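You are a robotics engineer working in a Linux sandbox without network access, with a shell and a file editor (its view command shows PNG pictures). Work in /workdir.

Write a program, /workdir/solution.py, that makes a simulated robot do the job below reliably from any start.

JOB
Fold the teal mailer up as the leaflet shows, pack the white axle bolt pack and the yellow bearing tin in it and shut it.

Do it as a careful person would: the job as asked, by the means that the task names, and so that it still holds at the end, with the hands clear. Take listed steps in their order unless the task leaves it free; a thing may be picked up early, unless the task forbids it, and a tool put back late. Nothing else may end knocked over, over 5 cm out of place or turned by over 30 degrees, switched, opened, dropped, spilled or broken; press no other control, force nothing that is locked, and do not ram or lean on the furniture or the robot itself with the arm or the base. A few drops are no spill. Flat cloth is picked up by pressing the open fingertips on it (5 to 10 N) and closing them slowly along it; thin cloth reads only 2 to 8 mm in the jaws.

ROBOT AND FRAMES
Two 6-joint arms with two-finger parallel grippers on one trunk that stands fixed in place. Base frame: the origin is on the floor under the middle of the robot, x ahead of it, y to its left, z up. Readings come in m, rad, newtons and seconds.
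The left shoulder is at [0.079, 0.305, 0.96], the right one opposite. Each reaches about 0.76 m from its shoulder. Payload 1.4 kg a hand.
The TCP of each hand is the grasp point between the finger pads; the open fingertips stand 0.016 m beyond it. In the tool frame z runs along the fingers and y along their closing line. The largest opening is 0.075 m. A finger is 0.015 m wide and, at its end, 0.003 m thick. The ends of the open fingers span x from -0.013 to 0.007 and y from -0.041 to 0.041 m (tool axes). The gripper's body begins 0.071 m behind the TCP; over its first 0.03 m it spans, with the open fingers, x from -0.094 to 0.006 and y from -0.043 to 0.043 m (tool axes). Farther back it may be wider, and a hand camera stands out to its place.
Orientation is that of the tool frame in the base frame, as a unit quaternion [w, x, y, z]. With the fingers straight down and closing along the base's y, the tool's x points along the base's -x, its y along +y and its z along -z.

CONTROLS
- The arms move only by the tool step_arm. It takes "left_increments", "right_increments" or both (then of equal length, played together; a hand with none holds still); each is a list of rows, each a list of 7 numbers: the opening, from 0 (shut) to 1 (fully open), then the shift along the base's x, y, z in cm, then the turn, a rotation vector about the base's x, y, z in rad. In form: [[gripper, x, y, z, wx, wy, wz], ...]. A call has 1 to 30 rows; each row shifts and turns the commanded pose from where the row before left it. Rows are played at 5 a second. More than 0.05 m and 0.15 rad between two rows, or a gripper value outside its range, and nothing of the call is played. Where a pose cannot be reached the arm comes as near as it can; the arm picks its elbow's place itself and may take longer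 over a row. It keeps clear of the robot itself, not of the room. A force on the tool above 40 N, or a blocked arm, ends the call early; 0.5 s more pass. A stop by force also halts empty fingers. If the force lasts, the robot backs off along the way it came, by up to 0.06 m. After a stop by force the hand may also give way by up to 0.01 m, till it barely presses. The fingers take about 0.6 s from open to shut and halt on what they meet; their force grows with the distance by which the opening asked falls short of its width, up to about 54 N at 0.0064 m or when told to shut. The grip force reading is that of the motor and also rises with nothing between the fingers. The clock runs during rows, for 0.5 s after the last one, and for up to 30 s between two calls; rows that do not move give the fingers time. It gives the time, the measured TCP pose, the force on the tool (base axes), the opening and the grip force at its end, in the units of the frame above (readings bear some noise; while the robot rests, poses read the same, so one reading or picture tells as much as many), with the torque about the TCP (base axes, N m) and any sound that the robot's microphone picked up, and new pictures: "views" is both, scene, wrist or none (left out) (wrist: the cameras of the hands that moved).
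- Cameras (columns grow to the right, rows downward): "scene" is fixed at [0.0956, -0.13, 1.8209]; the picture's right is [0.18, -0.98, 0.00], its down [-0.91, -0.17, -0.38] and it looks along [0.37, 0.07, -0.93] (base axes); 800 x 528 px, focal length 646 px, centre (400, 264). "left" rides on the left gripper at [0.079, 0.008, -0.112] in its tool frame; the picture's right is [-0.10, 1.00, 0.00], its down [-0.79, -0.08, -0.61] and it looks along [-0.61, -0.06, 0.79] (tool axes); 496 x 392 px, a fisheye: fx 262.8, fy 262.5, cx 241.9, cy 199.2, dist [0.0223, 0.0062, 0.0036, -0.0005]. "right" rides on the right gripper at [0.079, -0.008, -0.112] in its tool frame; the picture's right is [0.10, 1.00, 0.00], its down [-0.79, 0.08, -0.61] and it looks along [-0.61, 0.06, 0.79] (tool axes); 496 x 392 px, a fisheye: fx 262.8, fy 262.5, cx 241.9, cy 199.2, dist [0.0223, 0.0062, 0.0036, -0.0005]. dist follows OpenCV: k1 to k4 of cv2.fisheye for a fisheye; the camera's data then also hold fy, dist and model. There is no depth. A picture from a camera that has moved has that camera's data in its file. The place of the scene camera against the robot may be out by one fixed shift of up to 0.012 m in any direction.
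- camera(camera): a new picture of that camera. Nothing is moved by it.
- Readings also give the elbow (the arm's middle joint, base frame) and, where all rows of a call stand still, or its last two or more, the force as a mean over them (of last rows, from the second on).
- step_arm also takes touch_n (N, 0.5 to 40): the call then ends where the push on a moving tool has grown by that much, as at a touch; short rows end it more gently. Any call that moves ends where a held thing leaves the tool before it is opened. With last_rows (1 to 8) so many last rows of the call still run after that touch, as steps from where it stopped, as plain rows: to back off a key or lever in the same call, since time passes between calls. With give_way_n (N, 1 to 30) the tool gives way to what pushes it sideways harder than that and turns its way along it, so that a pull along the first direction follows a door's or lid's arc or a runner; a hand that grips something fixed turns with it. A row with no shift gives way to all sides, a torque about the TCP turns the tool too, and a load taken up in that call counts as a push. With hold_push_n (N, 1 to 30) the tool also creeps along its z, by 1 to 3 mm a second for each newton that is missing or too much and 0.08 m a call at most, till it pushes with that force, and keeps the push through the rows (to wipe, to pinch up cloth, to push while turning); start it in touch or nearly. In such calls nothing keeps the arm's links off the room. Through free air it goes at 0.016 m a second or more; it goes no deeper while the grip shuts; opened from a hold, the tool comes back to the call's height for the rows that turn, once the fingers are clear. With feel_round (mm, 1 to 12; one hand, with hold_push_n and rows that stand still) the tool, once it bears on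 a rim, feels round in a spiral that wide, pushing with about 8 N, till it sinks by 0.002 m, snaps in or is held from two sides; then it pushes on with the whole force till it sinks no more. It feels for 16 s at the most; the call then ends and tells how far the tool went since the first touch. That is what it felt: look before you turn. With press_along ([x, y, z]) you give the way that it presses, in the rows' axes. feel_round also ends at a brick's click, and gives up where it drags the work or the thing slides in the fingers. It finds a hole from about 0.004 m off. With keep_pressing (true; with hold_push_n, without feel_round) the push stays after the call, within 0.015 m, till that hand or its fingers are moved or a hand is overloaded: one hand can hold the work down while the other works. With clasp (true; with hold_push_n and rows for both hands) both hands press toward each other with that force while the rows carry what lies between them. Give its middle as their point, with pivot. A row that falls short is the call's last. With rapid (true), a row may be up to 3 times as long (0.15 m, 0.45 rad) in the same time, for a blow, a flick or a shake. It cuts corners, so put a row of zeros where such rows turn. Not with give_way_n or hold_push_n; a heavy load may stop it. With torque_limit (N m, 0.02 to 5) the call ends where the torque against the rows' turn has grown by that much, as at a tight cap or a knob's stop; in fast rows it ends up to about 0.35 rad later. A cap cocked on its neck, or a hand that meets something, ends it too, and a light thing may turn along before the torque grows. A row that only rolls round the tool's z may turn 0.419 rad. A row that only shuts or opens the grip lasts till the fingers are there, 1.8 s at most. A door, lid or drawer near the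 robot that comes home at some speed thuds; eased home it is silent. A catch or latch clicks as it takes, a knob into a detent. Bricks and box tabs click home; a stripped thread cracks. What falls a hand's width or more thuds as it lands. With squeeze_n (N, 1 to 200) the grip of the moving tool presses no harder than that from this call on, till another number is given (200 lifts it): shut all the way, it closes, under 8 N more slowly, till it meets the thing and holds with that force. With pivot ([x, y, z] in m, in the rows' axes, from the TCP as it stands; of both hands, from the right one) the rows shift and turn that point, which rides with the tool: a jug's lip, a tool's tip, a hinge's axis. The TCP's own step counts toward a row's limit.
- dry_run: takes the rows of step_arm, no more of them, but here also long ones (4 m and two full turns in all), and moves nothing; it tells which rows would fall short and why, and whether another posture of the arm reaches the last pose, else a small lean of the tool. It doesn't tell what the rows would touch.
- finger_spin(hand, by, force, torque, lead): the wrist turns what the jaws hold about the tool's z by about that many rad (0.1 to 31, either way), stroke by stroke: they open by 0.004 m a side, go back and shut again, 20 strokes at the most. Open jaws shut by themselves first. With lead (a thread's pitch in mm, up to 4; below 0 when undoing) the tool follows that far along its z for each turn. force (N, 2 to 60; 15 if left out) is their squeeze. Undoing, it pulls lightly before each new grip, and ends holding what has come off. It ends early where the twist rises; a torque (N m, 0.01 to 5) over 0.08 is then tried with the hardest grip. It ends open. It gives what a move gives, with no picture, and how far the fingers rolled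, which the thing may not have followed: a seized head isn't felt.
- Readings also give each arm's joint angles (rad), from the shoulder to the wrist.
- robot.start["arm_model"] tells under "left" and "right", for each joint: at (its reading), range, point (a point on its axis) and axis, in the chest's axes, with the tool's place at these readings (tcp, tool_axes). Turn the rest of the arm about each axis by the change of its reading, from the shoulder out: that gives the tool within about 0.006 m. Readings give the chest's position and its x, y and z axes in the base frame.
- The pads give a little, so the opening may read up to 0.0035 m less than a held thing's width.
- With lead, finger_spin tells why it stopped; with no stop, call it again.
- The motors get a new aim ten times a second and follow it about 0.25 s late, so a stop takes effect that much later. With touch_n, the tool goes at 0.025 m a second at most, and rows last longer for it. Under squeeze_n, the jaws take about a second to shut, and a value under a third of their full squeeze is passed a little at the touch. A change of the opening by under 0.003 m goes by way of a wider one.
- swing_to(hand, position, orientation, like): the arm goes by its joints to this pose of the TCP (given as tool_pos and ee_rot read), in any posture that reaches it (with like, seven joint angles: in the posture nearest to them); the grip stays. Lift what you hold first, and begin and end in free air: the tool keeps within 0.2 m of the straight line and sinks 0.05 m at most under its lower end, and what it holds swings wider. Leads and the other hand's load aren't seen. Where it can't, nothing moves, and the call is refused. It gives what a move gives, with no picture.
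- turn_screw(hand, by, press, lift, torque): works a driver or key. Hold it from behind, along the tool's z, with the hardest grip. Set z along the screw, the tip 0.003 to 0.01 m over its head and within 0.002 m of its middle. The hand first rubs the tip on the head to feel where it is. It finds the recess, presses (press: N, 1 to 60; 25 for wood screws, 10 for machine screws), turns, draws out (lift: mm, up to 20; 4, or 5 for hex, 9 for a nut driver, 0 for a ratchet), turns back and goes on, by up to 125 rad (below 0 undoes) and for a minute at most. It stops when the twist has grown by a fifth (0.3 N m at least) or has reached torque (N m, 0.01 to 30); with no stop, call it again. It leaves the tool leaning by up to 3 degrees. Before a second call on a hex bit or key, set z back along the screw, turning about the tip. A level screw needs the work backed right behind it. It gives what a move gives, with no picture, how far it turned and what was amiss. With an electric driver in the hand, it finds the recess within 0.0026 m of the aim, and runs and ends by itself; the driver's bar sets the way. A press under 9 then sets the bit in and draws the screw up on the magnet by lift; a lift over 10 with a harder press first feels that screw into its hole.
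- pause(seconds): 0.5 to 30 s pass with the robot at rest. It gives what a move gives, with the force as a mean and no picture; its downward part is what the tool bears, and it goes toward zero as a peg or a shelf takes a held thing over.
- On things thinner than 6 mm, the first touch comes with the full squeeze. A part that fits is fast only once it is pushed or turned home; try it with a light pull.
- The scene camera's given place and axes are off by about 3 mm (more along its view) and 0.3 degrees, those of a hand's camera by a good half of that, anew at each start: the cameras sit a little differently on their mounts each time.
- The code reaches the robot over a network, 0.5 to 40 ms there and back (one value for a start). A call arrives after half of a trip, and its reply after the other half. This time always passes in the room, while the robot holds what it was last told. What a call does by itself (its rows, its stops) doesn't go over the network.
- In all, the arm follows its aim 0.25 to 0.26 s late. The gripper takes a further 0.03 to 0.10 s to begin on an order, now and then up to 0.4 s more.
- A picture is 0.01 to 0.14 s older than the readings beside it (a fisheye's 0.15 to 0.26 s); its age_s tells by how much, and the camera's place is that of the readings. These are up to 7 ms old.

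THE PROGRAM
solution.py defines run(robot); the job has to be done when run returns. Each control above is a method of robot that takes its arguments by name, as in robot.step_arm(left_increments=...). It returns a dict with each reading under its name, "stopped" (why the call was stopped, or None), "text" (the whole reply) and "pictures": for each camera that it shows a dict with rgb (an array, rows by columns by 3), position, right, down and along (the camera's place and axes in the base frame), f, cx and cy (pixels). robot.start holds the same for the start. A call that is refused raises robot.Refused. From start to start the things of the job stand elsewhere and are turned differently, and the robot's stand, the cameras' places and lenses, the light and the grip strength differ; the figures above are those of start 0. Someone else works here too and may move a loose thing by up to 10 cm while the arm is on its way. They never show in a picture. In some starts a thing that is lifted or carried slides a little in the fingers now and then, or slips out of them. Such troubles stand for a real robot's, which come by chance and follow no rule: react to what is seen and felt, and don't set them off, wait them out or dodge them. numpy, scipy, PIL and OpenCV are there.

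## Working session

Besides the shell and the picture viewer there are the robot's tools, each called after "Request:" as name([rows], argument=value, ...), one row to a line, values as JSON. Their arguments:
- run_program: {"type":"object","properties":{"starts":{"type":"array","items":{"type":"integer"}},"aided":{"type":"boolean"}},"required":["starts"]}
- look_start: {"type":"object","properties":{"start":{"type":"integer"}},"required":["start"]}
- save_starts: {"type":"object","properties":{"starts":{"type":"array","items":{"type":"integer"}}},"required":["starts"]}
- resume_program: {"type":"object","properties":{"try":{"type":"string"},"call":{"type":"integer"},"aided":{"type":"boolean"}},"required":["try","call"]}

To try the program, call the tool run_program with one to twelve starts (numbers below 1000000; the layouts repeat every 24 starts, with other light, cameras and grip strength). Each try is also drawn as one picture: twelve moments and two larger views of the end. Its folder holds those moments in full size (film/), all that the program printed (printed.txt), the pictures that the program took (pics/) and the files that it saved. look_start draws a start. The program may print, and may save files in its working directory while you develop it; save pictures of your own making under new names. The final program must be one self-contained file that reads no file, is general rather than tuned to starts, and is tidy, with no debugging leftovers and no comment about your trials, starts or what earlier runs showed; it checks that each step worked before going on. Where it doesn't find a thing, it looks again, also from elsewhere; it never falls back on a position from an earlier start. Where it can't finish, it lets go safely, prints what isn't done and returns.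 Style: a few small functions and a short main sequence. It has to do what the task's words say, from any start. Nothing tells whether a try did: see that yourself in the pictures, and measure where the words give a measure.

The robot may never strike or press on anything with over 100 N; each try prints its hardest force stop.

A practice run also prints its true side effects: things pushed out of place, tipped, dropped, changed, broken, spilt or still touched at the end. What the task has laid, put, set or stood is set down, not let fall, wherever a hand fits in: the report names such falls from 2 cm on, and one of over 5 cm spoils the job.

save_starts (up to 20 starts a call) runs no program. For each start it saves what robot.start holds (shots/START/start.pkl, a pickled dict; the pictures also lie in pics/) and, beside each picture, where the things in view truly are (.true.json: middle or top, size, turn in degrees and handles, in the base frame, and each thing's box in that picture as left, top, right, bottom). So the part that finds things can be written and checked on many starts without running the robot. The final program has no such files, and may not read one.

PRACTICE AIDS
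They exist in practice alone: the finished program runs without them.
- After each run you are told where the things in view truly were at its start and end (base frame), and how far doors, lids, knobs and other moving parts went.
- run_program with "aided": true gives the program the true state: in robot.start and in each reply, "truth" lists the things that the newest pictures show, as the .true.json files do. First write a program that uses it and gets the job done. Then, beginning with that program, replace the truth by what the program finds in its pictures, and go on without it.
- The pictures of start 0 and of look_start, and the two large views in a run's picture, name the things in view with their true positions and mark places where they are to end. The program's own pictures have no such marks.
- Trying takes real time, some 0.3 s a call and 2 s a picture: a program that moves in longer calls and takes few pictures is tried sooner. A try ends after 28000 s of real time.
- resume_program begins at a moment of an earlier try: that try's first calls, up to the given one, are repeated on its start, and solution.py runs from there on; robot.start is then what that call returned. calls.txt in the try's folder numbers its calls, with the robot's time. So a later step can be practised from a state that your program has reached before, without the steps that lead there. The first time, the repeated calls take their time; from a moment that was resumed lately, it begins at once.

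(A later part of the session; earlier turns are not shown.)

```bash
cd /workdir; cat src/70_shut.py src/90_main.py; cat dev/full.py dev/x.sh
```

```text
# ---------------------------------------------------------------- shutting

UPRIGHT = {"back": 90}


def turning(panel, grip, angle, lid=0):
    """The waypoint at which a grip on a panel of the upright lid has folded that panel by angle."""
    folded = panel_poses({**UPRIGHT, "lid": lid, panel: angle})[panel]
    return grip.moved(folded @ inverse(panel_poses(UPRIGHT)[panel]))


def withdrawn(stop, distance, opening):
    return Stop(stop.pose @ shift(0, 0, -distance), opening)


def curling(angle, gap=0, u=124):
    """The waypoint at which one fingertip has folded the wing by angle, the other one backing the lid."""
    T = panel_poses({**UPRIGHT, "right wing": angle})["right wing"]
    tip = apply(T, (u, 192, -CARD / 2 - gap))
    opening = 63 - tip[1] + np.interp(angle, (105, 140), (16, 0))
    newtons = np.interp(angle, (55, 90, 120, 160), (0, 3, 4, 2))
    return at(tip, attitude(0, 58, 0), opening, 1, newtons * T[:3, 2] * (1, .5, 0))


def fold_wing(cell, hand):
    """Turns a wing halfway in a pinch, then squeezes it toward the lid, from where it springs back to square."""
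    grip = at((112, 61.5, 132), attitude(0, 55, 0))
    arc = [turning("right wing", grip, a) for a in range(0, 106, 15)]
    cell.go({hand: sided(hand, withdrawn(grip, 55, 50), withdrawn(grip, 0, 50))})
    cell.grip(hand, 0)
    names = [hand + " wing", "lid", "back", "tuck"]  # dev
    cell.go({hand: sided(hand, *arc, arc[-1], arc[-1], arc[-1])}, step=20)
    cell.say("turned", HANDS, names, 0, hand)  # dev
    release, entry = arc[6:3:-1] + [withdrawn(arc[4], d, 30) for d in (0, 0, 50)], curling(50, 12)
    cell.go({hand: sided(hand, *release, withdrawn(entry, 45, entry.opening), entry)}, step=25)
    cell.go({hand: sided(hand, *map(curling, (60, 80, 100, 120, 140, 155, 155)))}, step=8)
    cell.arms.wait(10)
    cell.say("curled", [hand], names, SIDE[hand], hand)  # dev
    back = [curling(a, gap, 119).eased() for a, gap in ((140, 0), (125, 0), (110, 0), (95, 0), (80, 8))]
    cell.go({hand: sided(hand, *back, withdrawn(back[-1], 70, back[-1].opening))}, step=15)
    cell.folds[hand + " wing"] = 88


def crease_tuck(cell):
    """Bends the tuck flap only so far that it keeps the spring which will hold the lid shut."""
    grip = at((56, 61.5, 203), attitude(0, 26, 0))
    arc = [turning("tuck", grip, a, 2 - a / 18) for a in range(0, 91, 15)]
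    around = withdrawn(grip, 0, 56)
    cell.go({"right": [around.moved(shift(90, 0, 0)), around]})
    cell.grip("right", 0)
    cell.go({"right": arc}, step=18)
    cell.arms.wait(10)
    cell.say("turned", HANDS, ["tuck", "lid", "back"], 0, "right")  # dev
    loose = turning("tuck", grip, 54, 5)
    cell.go({"right": [loose] + [withdrawn(loose, d, 30) for d in (0, 0, 45)] + [BESIDE.raised(80)]}, step=20)
    cell.folds["tuck"] = 54
    cell.say("free", HANDS, ["tuck", "lid", "back"], 0, "right")  # dev


def fork(lid, tuck, finger, back=0, down=0, opening=None, lean=48, tilt=None):
    """The waypoint astride the crease between lid and tuck flap: fingertip 1 lies on the flap, or -1 on the lid."""
    poses = panel_poses({**UPRIGHT, "lid": lid, "tuck": tuck})
    tips = {-1: apply(poses["lid"], (35, 204, -CARD)), 1: apply(poses["tuck"], (35, 276.5, -CARD))}
    opening = opening or np.linalg.norm(tips[1] - tips[-1])
    A = turn(U, max(-52, lid + tuck / 2 - 90) if tilt is None else tilt) @ attitude(0, lean, 0)
    stop = at(tips[finger], A, opening, finger, (0, back, -down))
    return stop._replace(pose=stop.pose @ shift(-6, 0, 0), point=(6, *stop.point[1:]))


def pinch_corner(cell):
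    """Presses the tuck flap down past square, then pinches it against the lid; tells whether it is held so."""
    entry = fork(-2, 44, 1, opening=JAW)
    stages = ((3, 52, -.3, 0), (10, 60, -.4, .8), (16, 70, -.1, 1.8), (17, 80, .4, 2.7), (15, 92, 1.3, 3.7),
              (11, 104, 1.5, 4.2))
    press = [fork(lid, tuck, 1, back, down, JAW) for lid, tuck, back, down in stages]
    watching = at((70, -60, 130), attitude(-80, 50, -80), JAW).mirrored()
    cell.go({"left": [watching], "right": [entry.moved(shift(u, 8, 14)) for u in (110, 0)]})
    cell.go({"right": [entry] + press}, step=6)
    cell.say("pressed", ["right"], ["tuck", "lid"], 1, "right")  # dev
    if cell.here("right").tip[2] > press[-1].tip[2] - 12:
        lead = shift(cell.insist({"right": press[-1]}, (0, 1, 1), 5)["right"])
        pinch = [fork(11, 104, 1, 1.3, 3.7, opening).moved(lead) for opening in (69, 62, 55)]
        cell.go({"right": pinch + [fork(11, 108, 1, .8, 3), fork(12, 115, 1, 0, 1.5)]}, step=8)
        cell.folds.update(lid=11, tuck=112)
        cell.say(f"pinched {lead[:3, 3].round()}", ["right"], ["tuck", "lid"], 1)  # dev
        if cell.look("left", {"lid": 4}, ["tuck"]) and cell.folds["tuck"] > 80:
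            return True
    here = cell.here("right", JAW)
    cell.go({"right": [here, here, withdrawn(here, 90, JAW)]}, step=15)
    cell.folds.update(lid=3, tuck=62)
    return False


def tuck_in(cell):
    """Lowers the pinched lid till the flap is inside the front wall and lets the flap go."""
    names = ["tuck", "lid", "back", "front", "left wing", "right wing"]  # dev
    stages = ((22, 2, 46), (36, 2.4, 42), (50, 2.6, 38), (62, 2.8, 34), (73, 3.5, 30))
    lowering = [fork(lid, 115, 1, 0, down, lean=lean) for lid, down, lean in stages]
    cell.go({"left": [BESIDE.mirrored()], "right": lowering}, step=16)
    cell.say("in", ["right"], names, 1, "right")  # dev
    cell.go({"right": [fork(75, 100, -1, 0, 5, 51, 28, 20), fork(79, 100, -1, 0, 5.5, 58, 25, 0)]}, step=12)
    cell.say("upright", ["right"], names, -1, "right")  # dev


def press_lid(cell):
    home = fork(90, 90, -1, 0, 8, 58, 25, -8)
    if cell.folds["lid"] > 70:
        cell.go({"right": [home.raised(70), home.raised(30)]})
    cell.go({"right": [home, home]}, step=6)
    cell.arms.wait(15)
    cell.say("home", ["right"], None, -1)  # dev
    cell.go({"right": [home.eased(), home.raised(70)]}, step=10)
    cell.folds.update(lid=90, tuck=90)
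    cell.say("shut", ["right"], ["lid", "tuck"], 0, "right")  # dev


def step_back(cell, holder, grip):
    let_go(cell, holder, grip, 40)
    cell.go({holder: sided(holder, at((170, -70, 90), attitude(0, 35, -20), 36))})
    stand_by(cell, [holder] if holder == "left" else HANDS)


def fold_flap(cell, hand, name, least, fold):
    """Folds a flap of the upright lid till it stays at the least angle, as seen from the front against the room."""
    tip, opening = ((90, -20, 200), JAW) if name == "tuck" else ((25, -30, 135), 0)
    eye = at(tip, attitude(-90, 35, -90), opening)

    def folded():
        cell.fly({hand: sided(hand, BESIDE, eye.moved(shift(0, -25, 0)), eye)})
        angle = cell.angle(hand, name, {"lid": 3})
        cell.fly({hand: sided(hand, eye.moved(shift(0, -25, 0)), BESIDE)})
        cell.look(hand, {"lid": 2})
        return angle > least

    if not folded():
        until(folded, fold, f"the {name} does not stay folded", 4)


def fold_flaps(cell):
    """Folds the lid's wings and its tuck flap, and turns the mailer so that the right hand gets at their corner."""
    for hand in HANDS:
        holder = other(hand)
        grip = take_front(cell, holder, 42, 88, 38)
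        slide_to(cell, holder, grip, 20 * SIDE[hand], -90 - 15 * SIDE[hand], 10)
        cell.track("scene", {"back": 2, "lid": 2})
        fold_flap(cell, hand, hand + " wing", 82, lambda: fold_wing(cell, hand))
        if hand == "right":
            fold_flap(cell, hand, "tuck", 42, lambda: crease_tuck(cell))
            slide_to(cell, holder, grip, 40, -116)
        step_back(cell, holder, grip)
    cell.track("right", {"back": 3, "lid": 4, "tuck": 5})


def shut(cell):
    for _ in range(4):
        if cell.folds["lid"] > 70:
            press_lid(cell)
        elif pinch_corner(cell):
            tuck_in(cell)
            press_lid(cell)
        stand_by(cell)
        cell.moved(8, 3)
        cell.say("end", [], None, 0, "scene")  # dev
        lid = cell.angle("right", "lid", {"front": 3})
        if lid > 83.5:
            return
        if lid < 20:
            cell.folds["tuck"] = 62
            fold_flaps(cell)
        elif lid <= 70:
            break
    raise Trouble("the lid does not stay shut")


# ---------------------------------------------------------------- the job

STEPS = (
    ("find the mailer", survey),
    ("set the pack aside", park, PACK),
    ("set the tin aside", park, TIN),
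    ("lay the blank straight", lay_straight),
    ("fold the front wall", fold_front),
    ("fold the back wall", fold_back),
    ("fold the right ears and wall", build_side, "right"),
    ("fold the left ears and wall", build_side, "left"),
    ("pack the axle bolt pack", stow, PACK),
    ("pack the bearing tin", stow, TIN),
    ("fold the wings and the tuck flap", fold_flaps),
    ("shut the lid", shut),
)


def give_up(cell):
    """Sets down what is carried, lets go of the card and lifts the hands clear."""
    if cell.load:
        set_down(cell, *cell.load, TOP)
    for hand in HANDS:
        free = cell.here(hand, min(JAW, cell.arms.width(hand) + 25))
        cell.go({hand: [free, free, free, withdrawn(free, 90, free.opening)]}, squeeze_n=200)
    rest(cell)


def run(robot):
    cell = Cell(Arms(robot))
    for done, (_, step, *details) in enumerate(STEPS):
        try:
            step(cell, *details)
        except (Trouble, robot.Refused) as trouble:
            print(f"Stopped: {trouble}. Not done:", "; ".join(name for name, *_ in STEPS[done:]))
            return give_up(cell)
    print("The mailer is folded, packed and shut.")
def run(robot):
    steps=[s[1:] for s in STEPS]
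    lab(robot,steps[-1:] if robot.start['time']>0 else steps)
#!/bin/bash
# build an experiment: solution.py = all + given file
cd /workdir; (echo "exec(open('/workdir/dev/all.py').read())"; cat "$@") > solution.py; python3 -c "compile(open('solution.py').read(),'s','exec')"
```

```bash
cd /workdir; cat src/55_arrange.py src/40_cell.py; cat dev/lab.py
```

```text
# ---------------------------------------------------------------- finding and carrying

ASIDE = {"left": 370, "right": -540}


def rest(cell, places=ASIDE, x=250):
    """Takes the hands, open and fingers down, high above the table's front edge at these y."""
    cell.fly({hand: [at((x, y, 215), attitude(0, 0, 180), JAW)] for hand, y in places.items()}, TOP)


def search(cell, hands):
    """Maps of the table from one viewpoint after another."""
    yield Map(cell.view("scene"))
    for share, x in ((1, 250), (.4, 270), (.75, 330)):
        rest(cell, {hand: share * ASIDE[hand] for hand in hands}, x)
        for camera in ("scene", *hands):
            yield Map(cell.view(camera))


def survey(cell):
    """Finds the table's edge and the blank, and has both hands learn their errors by looking at it."""
    rest(cell)
    for table in search(cell, HANDS):
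        cell.edge = cell.edge or table.front_edge()
        place = table.mailer({}, (450, -50), 330, np.arange(0, 360, 6))
        if place is not None:
            cell.moved(20, 3, place)
            return calibrate(cell, 150)
    raise Trouble("the teal mailer was not found")


def calibrate(cell, height):
    for toward, lean, camera in ((-30, 5, -50), (0, 25, -80), (-70, 20, -10)):
        x, y = np.clip(cell.place[:2], (390, -70), (460, 70))
        stop = at((140, -20, height), attitude(toward, lean, camera), JAW)
        cell.go({hand: sided(hand, stop) for hand in HANDS}, frame=on_table(x, y, -90))
        for hand in HANDS:
            cell.track(hand)
    cell.look("scene")


def find(cell, item):
    for table in search(cell, [item.hand]):
        place = table.item(item)
        if place is not None:
            return place
    raise Trouble(f"the {item.name} was not found")


def grasping(x, y, camera, floor=0):
    """The waypoint at which the fingers are round an item, leaning to the camera's side to clear the open lid."""
    return at((x - 3 * cos(camera), y - 3 * sin(camera), floor + 8), attitude(camera, 28, camera), JAW)


def homeward(hand, point):
    """The azimuth and the distance from a point to the foot of the hand's arm."""
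    x, y = np.array([60, -300 * SIDE[hand]]) - point[:2]
    return np.degrees(np.arctan2(y, x)), np.hypot(x, y)


def grasp_of(item, place):
    home, _ = homeward(item.hand, place)
    return grasping(*place[:2], home + (wrap(place[2] - home, 180) if item is PACK else 0))


def holds(cell, hand):
    return cell.arms.width(hand) > 15


def pick(cell, item):
    """Goes over the item, looks at it from there and grips it; gives the grasp."""
    hand, place = item.hand, find(cell, item)
    for _ in range(6):
        grasp = grasp_of(item, place)
        cell.go({hand: [grasp.raised(130), grasp.raised(80)]}, frame=TOP)
        seen = Map(cell.view(hand)).item(item)
        if seen is not None and np.linalg.norm(seen[:2] - place[:2]) < 25:
            grasp = grasp_of(item, seen)
            cell.go({hand: [grasp.raised(40), grasp]}, step=20, frame=TOP)
            cell.say(f"at {item.name[0]} {seen}", [hand])  # dev
            cell.grip(hand, 0, squeeze_n=200)
            grasp = grasp._replace(opening=0)
            cell.go({hand: [grasp.raised(14)]}, step=10, frame=TOP)
            if holds(cell, hand):
                cell.load = hand, grasp
                return grasp
            cell.go({hand: [grasp._replace(opening=JAW).raised(h) for h in (14, 14, 130)]}, frame=TOP)
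            seen = None
        place = find(cell, item) if seen is None else seen
    raise Trouble(f"the {item.name} could not be gripped")


def set_down(cell, hand, grasp, frame):
    """Lowers what the hand holds till it stands, lets go and rises."""
    cell.go({hand: [grasp._replace(opening=0).raised(h) for h in (8, -2, -2)]}, step=8, frame=frame)
    cell.say("down", [hand])  # dev
    free = grasp._replace(opening=min(JAW, cell.arms.width(hand) + 16))
    cell.go({hand: [free.raised(h) for h in (0, 0, 0, 0, 25, 50, 115)]}, frame=frame)
    cell.load = None


def parking(cell, item):
    """Where an item is out of the way of the blank and of the arms while they fold it."""
    return np.array((cell.bench, -505) if item is PACK else (cell.bench + 180, 390))


def park(cell, item):
    hand, spot = item.hand, parking(cell, item)
    for _ in range(4):
        if np.linalg.norm(find(cell, item)[:2] - spot) < 30:
            return
        grasp = pick(cell, item)
        x, y, _ = grasp.tip
        way = [grasping(spot[0], y, 180) if item is PACK else grasping(x, spot[1], 180), grasping(*spot, 180)]
        cell.go({hand: [stop._replace(opening=0).raised(14) for stop in way]}, step=25, frame=TOP)
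        set_down(cell, hand, way[-1], TOP)
        rest(cell, {hand: ASIDE[hand] * .6})
    raise Trouble(f"the {item.name} could not be set aside")


def bring_in(cell, item, inside):
    """Carries the item, close above the table, to the mailer's side, then over the wall onto its floor."""
    hand = item.hand
    inside = cell.spoil(item, inside)  # dev
    beside = inside.moved(shift(SIDE[hand] * 160, -10, -CARD))
    pick(cell, item)
    cell.track("scene")
    cell.go({hand: [beside.raised(14)]}, step=25)
    cell.load = hand, beside.moved(inverse(TOP) @ cell.box)
    cell.track("scene")
    if holds(cell, hand):
        cell.go({hand: [beside.raised(82), inside.raised(79), inside.raised(8)]}, step=25)
        set_down(cell, hand, inside, cell.box)
    else:
        cell.load = None
        cell.go({hand: [beside._replace(opening=JAW).raised(h) for h in (14, 14, 130)]})


def shift_inside(cell, item, place, inside):
    """Grips the item where it lies in the mailer and sets it down at its proper spot."""
    grasp = grasping(*place[:2], -90 + (wrap(place[2] + 90, 180) if item is PACK else 0), CARD)
    around = grasp._replace(opening=2 * item.solid[:, 1].max() + 19)
    cell.go({item.hand: [around.raised(115), around.raised(40), around]}, step=20)
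    cell.grip(item.hand, 0)
    set_down(cell, item.hand, inside, cell.box)


def place_in_box(cell, item):
    """The item's u, v and yaw."""
    view = cell.view(item.hand)
    view.hide(apply(cell.box, block((-98, 98), (-66, -58), (0, 62))))
    place = Map(view).item(item)
    x, y, yaw = find(cell, item) if place is None else place
    return np.array([*apply(inverse(cell.box), (x, y, TABLE))[:2], yaw - cell.place[2]])


def stow(cell, item):
    """Sets the item on the mailer's floor, on its hand's side, clear of where the wings and the tuck flap will go."""
    inside = grasping(36 * SIDE[item.hand], 5, -90, CARD)._replace(opening=0)
    place = None
    for _ in range(5):
        if place is None or (abs(place[:2]) > (98, 61.5)).any():
            bring_in(cell, item, inside)
        else:
            shift_inside(cell, item, place, inside)
        place = place_in_box(cell, item)
        cell.say(f"packed {place.round()} {cell.truth(item)}", [item.hand])  # dev
        outline = apply(on_table(*place), item.solid)
        if abs(outline[:, 0]).max() < 84 and outline[:, 1].min() > -50 and place[1] < 50:
            return cell.go({item.hand: [inside.moved(shift(SIDE[item.hand] * 160, -10, 127))._replace(opening=JAW)]})
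    raise Trouble(f"the {item.name} does not lie right in the mailer")


# ---------------------------------------------------------------- laying the blank straight

MIDDLE = np.array([0, 86, 0])
PADS = [(u, v, CARD) for u, v in [(0, 264)] + mirrored([(193, 0), (123, -86), (123, 86), (108, 192), (55, -90)])]


def stroke(cell, goal, angle):
    """The blank's poses while it turns by up to angle toward the goal, and the best two places to press it at."""
    left = wrap(goal[2] - cell.place[2])
    start = apply(cell.box, MIDDLE)
    end = apply(on_table(*goal), MIDDLE) if abs(left) < angle else np.array([max(408, cell.edge + 145), 0, TABLE])
    swing = np.clip(left, -angle, angle)
    poses = [shift(start + t * (end - start)) @ turn(W, cell.place[2] + t * swing) @ shift(-MIDDLE)
             for t in np.linspace(0, 1, 5)]
    x, y = np.moveaxis([apply(T, PADS)[:, :2] for T in poses], 2, 0)
    room = np.minimum(x - max(cell.edge + 20, 260), 660 - x).min(0)
    apart = (y[:, :, None] - y[:, None]).min(0) - 170
    margin = np.minimum(np.minimum(room[:, None], room), apart / 2) + apart / 20
    pair = np.unravel_index(margin.argmax(), margin.shape)
    return margin.max(), poses, dict(zip(HANDS, pair))


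def reaching(hand, point):
    """Fingers down, the hand leaning toward its arm's foot the more the farther the point is."""
    home, distance = homeward(hand, point)
    return attitude(home, np.interp(distance, (330, 640), (0, 36)), 180)


def drag(cell, poses, pads):
    """Presses a fingertip of each hand on the blank and slides it through the poses."""
    ways, world = {}, np.eye(4)
    for hand, pad in pads.items():
        path = np.array([apply(T, PADS[pad]) for T in poses])
        pull = 4.5 * (path[-1] - path[0]) / max(np.linalg.norm(path[-1] - path[0]), 6)
        ways[hand] = [at(p, reaching(hand, p), force=pull * (i > 0) + (0, 0, -10)) for i, p in enumerate(path)]
    cell.go({hand: [way[0].raised(90), way[0].raised(12)] for hand, way in ways.items()}, frame=world)
    cell.go({hand: [way[0].raised(0), way[0]] for hand, way in ways.items()}, step=8, frame=world)
    cell.say("pressed")  # dev
    cell.go({hand: way[1:] + way[-1:] for hand, way in ways.items()}, step=14, frame=world)
    cell.insist({hand: way[-1] for hand, way in ways.items()}, (1, 1, 0), 5, world)
    cell.say("dragged")  # dev
    cell.fly({hand: [way[-1]._replace(force=(0, 0, -4)), way[-1].raised(10), way[-1].raised(90)]
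              for hand, way in ways.items()}, world)
    cell.moved(10, 4, (*poses[-1][:2, 3], yaw_of(poses[-1])))


def start_place(cell):
    """Where the hands can get at the blank's front wall."""
    return np.array([max(426, cell.edge + 108), -15, -92])


def misplacement(cell):
    """How far the blank is from there, as a share of what is allowed."""
    return max(abs(wrap(cell.place - start_place(cell), np.array([9999, 9999, 360]))) / (18, 32, 7))


def lay_straight(cell):
    """Slides and turns the blank until its front wall faces the robot."""
    for attempt in range(10):
        cell.track("scene")
        if misplacement(cell) < (.7 if attempt < 6 else 1):
            return calibrate(cell, 90)
        plans = [stroke(cell, start_place(cell), angle) for angle in (62, 45, 30)]
        drag(cell, *next((plan for plan in plans if plan[0] > 10), plans[-1])[1:])
    raise Trouble("the blank could not be laid straight")


# ---------------------------------------------------------------- what is known of hands and mailer

# One Kalman filter holds each arm's errors (joint zeros, foot, camera seat),
# the scene camera's shift, and the mailer's x, y and yaw.
ARM_SPREAD = [.6, .6, .8, 4, 3, 4.5, 16, 16, 9, 2, 2, 2]
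PART = {"left": slice(0, 12), "right": slice(12, 24), "scene": slice(24, 27), "mailer": slice(27, 30)}
PICTURE_NOISE = np.diag([1, 1, 1, .3, .3, .3]) ** 2
TOP = shift(0, 0, TABLE)


class Trouble(Exception):
    """A step has failed for good."""


class Cell:
    """The robot and the mailer: moves in true poses and learns from every picture."""

    def __init__(self, arms):
        self.arms, self.folds, self.edge, self.load = arms, {}, None, None
        self.state = np.zeros(30)
        self.spread = np.diag(np.array(2 * ARM_SPREAD + [8, 8, 8, 1, 1, 1], float) ** 2)
        for hand in HANDS:
            T = tip_at((400, -200 * SIDE[hand], 850), attitude(0, 0, 180))
            self.learn(self.effect(hand, T, T[:3, 3])[:3], np.zeros(3), np.eye(3) / 5 ** 2)

    @property
    def place(self):
        return self.state[PART["mailer"]]

    @property
    def box(self):
        return on_table(*self.place)

    @property
    def bench(self):
        """The x at which the mailer is worked on."""
        return max(398, self.edge + 100)

    def effect(self, hand, T, about):
        """How the arm's errors shift and turn the hand's camera round a point."""
        H = np.zeros((6, len(self.state)))
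        turns = [np.r_[np.radians(np.cross(axis, about - point)), axis] for axis, point in joint_axes(hand, T)]
        H[:, PART[hand]] = np.c_[np.transpose(turns), np.eye(6, 3), np.r_[T[:3, :3], np.zeros((3, 3))]]
        return H

    def learn(self, H, miss, known):
        gain = self.spread @ H.T @ np.linalg.solve(known @ H @ self.spread @ H.T + np.eye(len(H)), known)
        self.state = self.state + gain @ miss
        self.spread = self.spread - gain @ H @ self.spread

    def truly(self, hand, T):
        """Where the tool is when it reads T."""
        errors = self.state[PART[hand]]
        for (axis, point), angle in list(zip(joint_axes(hand, T), errors))[::-1]:
            T = turn(axis, angle, point) @ T
        return shift(errors[6:9]) @ T

    def reading_for(self, hand, wanted):
        T = wanted
        for _ in range(3):
            T = nudged(T, difference(wanted, self.truly(hand, T)))
        return T

    def tool(self, hand):
        return self.truly(hand, self.arms.tool(hand))

    def here(self, hand, opening=0, frame=None):
        """The waypoint at which the hand stands, in the box frame unless another is named."""
        return Stop(inverse(self.box if frame is None else frame) @ self.tool(hand), opening)

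    def command(self, hand, stop):
        T = self.reading_for(hand, stop.pose)
        return straining(hand, T, stop.force, apply(T, stop.point)), stop.opening

    def go(self, ways, step=35, frame=None, **options):
        """Moves the hands along lists of waypoints, which are given in the box frame unless another is named."""
        frame = self.box if frame is None else frame
        return self.arms.move({h: [self.command(h, stop.moved(frame)) for stop in way] for h, way in ways.items()},
                              step, **options)

    def fly(self, ways, frame=None):
        """Like go, for ways that end in free air; makes sure that the hands get there."""
        arrived = self.go(ways, frame=frame)
        self.arms.settle()
        if any([self.arms.regain(hand) for hand in ways]) or not arrived:
            self.go({hand: way[-1:] for hand, way in ways.items()}, frame=frame)

    def insist(self, stops, axes, slack, frame=None):
        """Leads the hands on till their fingertips lag by less than slack along the axes; gives the leads."""
        leads = {hand: np.zeros(3) for hand in stops}
        for _ in range(3):
            lags = {hand: (stop.tip - self.here(hand, 0, frame).tip) * axes for hand, stop in stops.items()}
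            if max(map(np.linalg.norm, lags.values())) < slack:
                break
            leads = {hand: leads[hand] + lags[hand].clip(-20, 20) for hand in stops}
            self.go({hand: [stop.moved(shift(leads[hand]))] * 2 for hand, stop in stops.items()}, 10, frame)
        return leads

    def grip(self, hand, opening, **options):
        self.arms.move({hand: [(self.arms.aim[hand], opening)]}, **options)

    def view(self, camera):
        self.arms.settle()
        view = View(self.arms.robot.camera(camera=camera)["pictures"][camera])
        seat = shift(self.state[PART[camera]][-3:])
        if camera in HANDS:
            seat = self.tool(camera) @ seat @ inverse(self.arms.tool(camera))
        view.camera = seat @ view.camera
        for hand in HANDS:
            hide_hand(view, hand, self.tool(hand), self.arms.width(hand), hand == camera)
        return view

    def moved(self, distance, angle, place=None):
        """Notes that the mailer may have moved by about so much, from its last place or from the given one."""
        part = PART["mailer"]
        self.state[part] = self.place if place is None else place
        self.spread[part, part] += np.diag([distance, distance, angle]) ** 2

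    def fit(self, camera, view, expected, loose, doubted):
        """The model drawn onto a view, as fit_mailer gives it, after a scan of each doubted crease."""
        seen, folds = self.box, dict(self.folds)
        loose = {**dict.fromkeys(self.folds, 1.5), **dict.fromkeys(doubted, 4), **loose}
        for sharp in (False, True)[:1 + bool(doubted)]:
            for name in doubted:
                folds[name] = scan_crease(view, seen, folds, name, self.folds.get(name, 0), sharp)
            reaches = REACHES[-4:] if sharp else REACHES[3 * (camera == "scene"):]
            seen, folds, share, known = fit_mailer(view, self.box, seen, folds, expected, loose, reaches)
        return seen, folds, share, known

    def look(self, camera, loose={}, doubted=()):
        """Fits the mailer in a new picture, with these creases loose or in doubt; tells whether it fits."""
        view = self.view(camera)
        if camera in HANDS:
            H, noise = -self.effect(camera, self.arms.tool(camera), self.box[:3, 3]), PICTURE_NOISE
        else:
            H, noise = -np.eye(6, 3) @ np.eye(30)[PART["scene"]], 4 * PICTURE_NOISE
        H[:, PART["mailer"]] = np.eye(6)[:, (0, 1, 5)]
        expected = H @ self.spread @ H.T + 6 * PICTURE_NOISE
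        seen, folds, share, known = self.fit(camera, view, expected, loose, doubted)
        if share < .7:
            wide = 16 * expected + H[:, PART["mailer"]] @ np.diag([20, 20, 6]) ** 2 @ H[:, PART["mailer"]].T
            again = self.fit(camera, view, wide, loose, doubted)
            if again[2] > max(.7, share + .1):
                (seen, folds, share, known), expected = again, wide
                self.moved(10, 3)
        self.note(camera, view, seen, folds, share)  # dev
        if share > .5:
            whole = difference(seen, self.box)
            miss = whole + np.linalg.solve(known + 1e-6 * np.eye(6), np.linalg.solve(expected, whole))
            self.learn(H, miss, np.linalg.solve(known @ noise + np.eye(6), known))
            self.folds = folds
        return share > .5

    def track(self, camera, loose={}, doubted=()):
        """Like look, but searches for the mailer where it has gone from its place or changed its shape."""
        if self.look(camera, loose, doubted):
            return
        known = self.state, self.spread
        standing = [name for name in ("back", "lid", "front") if name in self.folds and name not in doubted]
        for other in ("scene", *HANDS):
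            found = Map(self.view(other)).mailer(self.folds, self.place[:2], 150, self.place[2] + np.arange(-48, 49, 6))
            for place, doubts in ((found, doubted), (None, [*standing, *doubted])):
                self.state, self.spread = known[0].copy(), known[1].copy()
                self.moved(8, 3, place)
                if self.look(camera, loose, doubts) or other != camera and self.look(other, loose, doubts):
                    return
        raise Trouble("the mailer does not look as it should")

    def angle(self, camera, name, loose={}):
        """Measures a crease, whatever its angle may be."""
        self.track(camera, loose, [name])
        return self.folds[name]

    def note(self, *what):  # dev
        pass  # dev
# practice helpers (dev only)
import pickle,os,glob,time as _time
TRUE_NAMES={'front wall':'front','back wall':'back','lid':'lid','tuck flap':'tuck'}
for _s in SIDE:
    TRUE_NAMES.update({f'{_s} front ear':f'{_s} front ear',f'{_s} back ear':f'{_s} back ear',f'{_s} lid wing':f'{_s} wing',f'{_s} outer wall':f'{_s} outer',f'{_s} wall top':f'{_s} top',f'{_s} inner wall':f'{_s} inner'})
class Spy:
    """wraps the robot: logs replies and truth, keeps state for resuming"""
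    def __init__(s,r): s.r=r;s.start=r.start;s.Refused=r.Refused;s.log=[];s.folds={};s.B=None;s.tilt=0;s.things={};s.states={};s.fresh=set();s.eat(r.start)
    def eat(s,r):
        t=r.get('truth') or []
        if isinstance(t,dict): t=t['things']
        if t: s.fresh=set()
        for q in t:
            s.things[q['name']]=q;n=TRUE_NAMES.get(q['name'][12:])
            if n and 'now' in q: s.folds[n]=q['now'];s.fresh.add(n)
            if q['name']=='teal mailer': s.B=on_table(1000*q['centre'][0],1000*q['centre'][1],q['yaw']);s.tilt=q['tilt'];s.z=q['centre'][2];s.fresh.add('floor')
    def __getattr__(s,n):
        f=getattr(s.r,n)
        def g(**k):
            r=f(**k);s.eat(r);s.log.append(n);s.last=r
            if n!='dry_run':
                x=[l for l in r['text'].split('\n') if l and not l.startswith(('left_','right_','chest','time','Pictures','picture','stops so far')) and 'joints allow' not in l]
                if (x and n!='camera') or r['stopped']: log('  |',len(s.log),(r['stopped'] or ' | '.join(x))[:130])
            return r
        return g
import copy
class LabArms(Arms):
    def push(self, hand):
        """The force (N) that the fingertips exert, from how far the joints have given way."""
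        T = self.tool(hand)
        aimed, reached = joints(hand, self.aim[hand]), joints(hand, T)
        if aimed is None or reached is None:
            return np.zeros(3)
        tip = apply(T, (0, 0, TIP))
        levers = np.array([np.cross(axis, tip - origin) / 1000 for axis, origin in joint_axes(hand, T)])
        signs = SIDE[hand] ** np.array([1, 0, 0, 0, 1, 1])
        return np.linalg.lstsq(levers, JOINT_STIFFNESS * (aimed[0] - reached[0]) * signs, rcond=None)[0]
    def move(s,ways,step=35,**o):
        for h,w in ways.items():
            for T,_ in w:
                if T is not None and joint_room(h,T)<0: log('LIMIT',h,T[:3,3].round(),round(joint_room(h,T),2))
        ok=super().move(ways,step,**o);s.lab.snap();return ok
    def wait(s,t): super().wait(t);s.lab.snap()
def log(*a): print(*a,file=open('log.txt','a'))
class Lab(Cell):
    cams=True
    def __init__(s,robot):
        s.spy=Spy(robot);a=LabArms(s.spy);a.lab=s;super().__init__(a);s.keep={};s.n=0;s.base=0
        if robot.start['time']>0:
            k=s.key();best=None
            for f in sorted(glob.glob('/workdir/runs/*/states.pkl'))[::-1][:80]:
                try: S=pickle.load(open(f,'rb'))
                except Exception: continue
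                for q,st in S.items():
                    d=.1*abs(q[0]-k[0])+500*(abs(np.subtract(q[1],k[1])).max()+abs(np.subtract(q[2],k[2])).max())
                    if len(st)==10 and(best is None or d<best[0]): best=(d,f,st)
                if best and best[0]<.15: break
            if best[0]>2.5: raise SystemError(f'NO STATE {k} {best[:2]}')
            a.aim,a.opening,s.keep,s.spy.folds,s.spy.B,s.state,s.spread,s.folds,s.edge,s.load=best[2];s.load=s.load and (s.load[0],Stop(*s.load[1]));s.base=s.keep['calls'];log('resumed',s.base)
    def key(s): r=s.arms.reply;return (round(r['time'],1),tuple(np.round(r['right_tool_pos'],3)),tuple(np.round(r['left_tool_pos'],3)))
    def snap(s):
        s.keep['calls']=s.base+len(s.spy.log)
        s.spy.states[s.key()]=copy.deepcopy((s.arms.aim,s.arms.opening,s.keep,s.spy.folds,s.spy.B,s.state,s.spread,s.folds,s.edge,s.load and (s.load[0],tuple(s.load[1]))))
    def save(s): pickle.dump(s.spy.states,open('states.pkl','wb'))
    def note(s,cam,view,seen,folds,share):
        s.n=s.base+len(s.spy.log);cv2.imwrite(f'fit{s.n:03d}.jpg',overlay(view,seen,folds,f'{s.n} {share:.2f}'));s._last=(seen,folds,share)
    spoiled=()
    def spoil(s,item,inside): return inside.moved(shift(0,-13,0)) if item.name[0] in s.spoiled else inside
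    def truth(s,item):
        q=s.spy.things.get(item.name);return q and (apply(inverse(s.spy.B),1000*np.array(q['centre']))[:2].round().tolist(),round(wrap(q['yaw']-yaw_of(s.spy.B),180)))
    def err(s):
        sp=s.spy
        if sp.B is None or 'floor' not in sp.fresh: return ''
        D=inverse(s.box)@sp.B;return f" box({D[0,3]:.0f},{D[1,3]:.0f},{yaw_of(D):.0f}"+(f",t{sp.tilt},z{sp.z*1000-741:.0f})" if sp.tilt else ')')
    def look(s,cam,loose={},doubted=()):
        b0=s.box;pre=copy.deepcopy((s.state,s.spread,s.folds,{q:v for q,v in s.arms.reply.items() if q!='pictures'}))
        q=super().look(cam,loose,doubted);D=inverse(b0)@s.box;sp=s.spy
        if loose or doubted or not q: pickle.dump((cam,loose,doubted,pre,sp.last,dict(sp.folds),sp.B),open(f'look{s.n:03d}.pkl','wb'))
        log(f'  look{s.n} {cam[0]} {s._last[2]:.2f}{"" if q else " FAIL"} moved({D[0,3]:.0f},{D[1,3]:.0f},{yaw_of(D):.0f}){s.err()}',' '.join(f"{short(n)}:{s._last[1].get(n,0):.0f}({sp.folds.get(n,0):.0f}{'' if n in sp.fresh else '?'})" for n in {**dict.fromkeys(doubted),**loose}));s.snap();return q
    def track(s,cam,loose={},doubted=()):
        if 'truth' not in s.spy.start or not s.folds: return super().track(cam,loose,doubted)
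        st=s.state.copy(),s.spread.copy()
        try: super().track(cam,loose,doubted)
        except Trouble:
            s.state,s.spread=st;B=s.spy.B;s.moved(1,1,(B[0,3],B[1,3],yaw_of(B)));s.folds.update({n:v for n,v in s.spy.folds.items() if n in s.spy.fresh});log('  RESCUED')
    def say(s,tag='',hands=HANDS,names=None,finger=0,cam=None):
        if cam and s.cams and 'truth' in s.spy.start: s.spy.camera(camera=cam)
        sp=s.spy;Bi=inverse(s.box);r=s.arms.reply;s.snap();t=f"#{s.base+len(sp.log)} t{r['time']:.0f} {tag}:"
        for h in hands: t+=f" {h[0]}{apply(Bi@s.tool(h),[0,finger*s.arms.width(h)/2,TIP]).round().astype(int).tolist()} w{s.arms.width(h):.0f} F{(-Bi[:3,:3]@r[h+'_force']).round().astype(int).tolist()}"
        if cam and s.cams: t+=s.err()+' '+' '.join(f"{short(n)}{'=' if n in sp.fresh else '~'}{sp.folds[n]:.0f}" for n in names or sp.folds if n in sp.folds and(names or abs(sp.folds[n])>1.5))
        log(t.replace(', ',','))
def short(n): return ''.join(w[0] for w in n.split()) if ' ' in n else n
def lab(robot,steps,cams=True):
    import traceback
    c=Lab(robot);c.cams=cams
    try:
        for st in steps:
            f,*a=st if isinstance(st,tuple) else (st,)
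            log(f'== {f.__name__}',*[getattr(x,'name',x) for x in a],'from call',c.base+len(c.spy.log),'place',c.place.round());f(c,*a);c.snap();c.save()
        print('done',c.base+len(c.spy.log))
    except Exception as e:
        log(traceback.format_exc()[-600:]);print('FAILED in',f.__name__,repr(e)[:100])
    c.save()
def probe(c,tag,panel,finger,hand='right',names=('lid','tuck','back')):
    """where a fingertip truly is in a panel's frame, by the hand's camera"""
    st=c.state.copy(),c.spread.copy(),dict(c.folds)
    c.spy.camera(camera=hand);sp=c.spy;c.folds.update({n:sp.folds[n] for n in names if n in sp.fresh});c.moved(1,.5,(sp.B[0,3],sp.B[1,3],yaw_of(sp.B)))
    pt=lambda: apply(inverse(c.box@panel_poses(c.folds)[panel])@c.tool(hand),(6,finger*c.arms.width(hand)/2,TIP)).round().astype(int).tolist()
    a=pt();c.spread[PART[hand],PART[hand]]+=np.diag([.3,.3,.3,1,1,1,4,4,4,0,0,0])**2
    q=Cell.look(c,hand,{n:.5 for n in names})
    log(f"#{c.base+len(sp.log)} {tag}: believed {a} seen {pt()} {c._last[2]:.2f} w{c.arms.width(hand):.0f} push {(inverse(c.box)[:3,:3]@c.arms.push(hand)).round(1)}",' '.join(f"{n}={sp.folds[n]:.0f}" for n in names))
    c.state,c.spread,c.folds=st
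```

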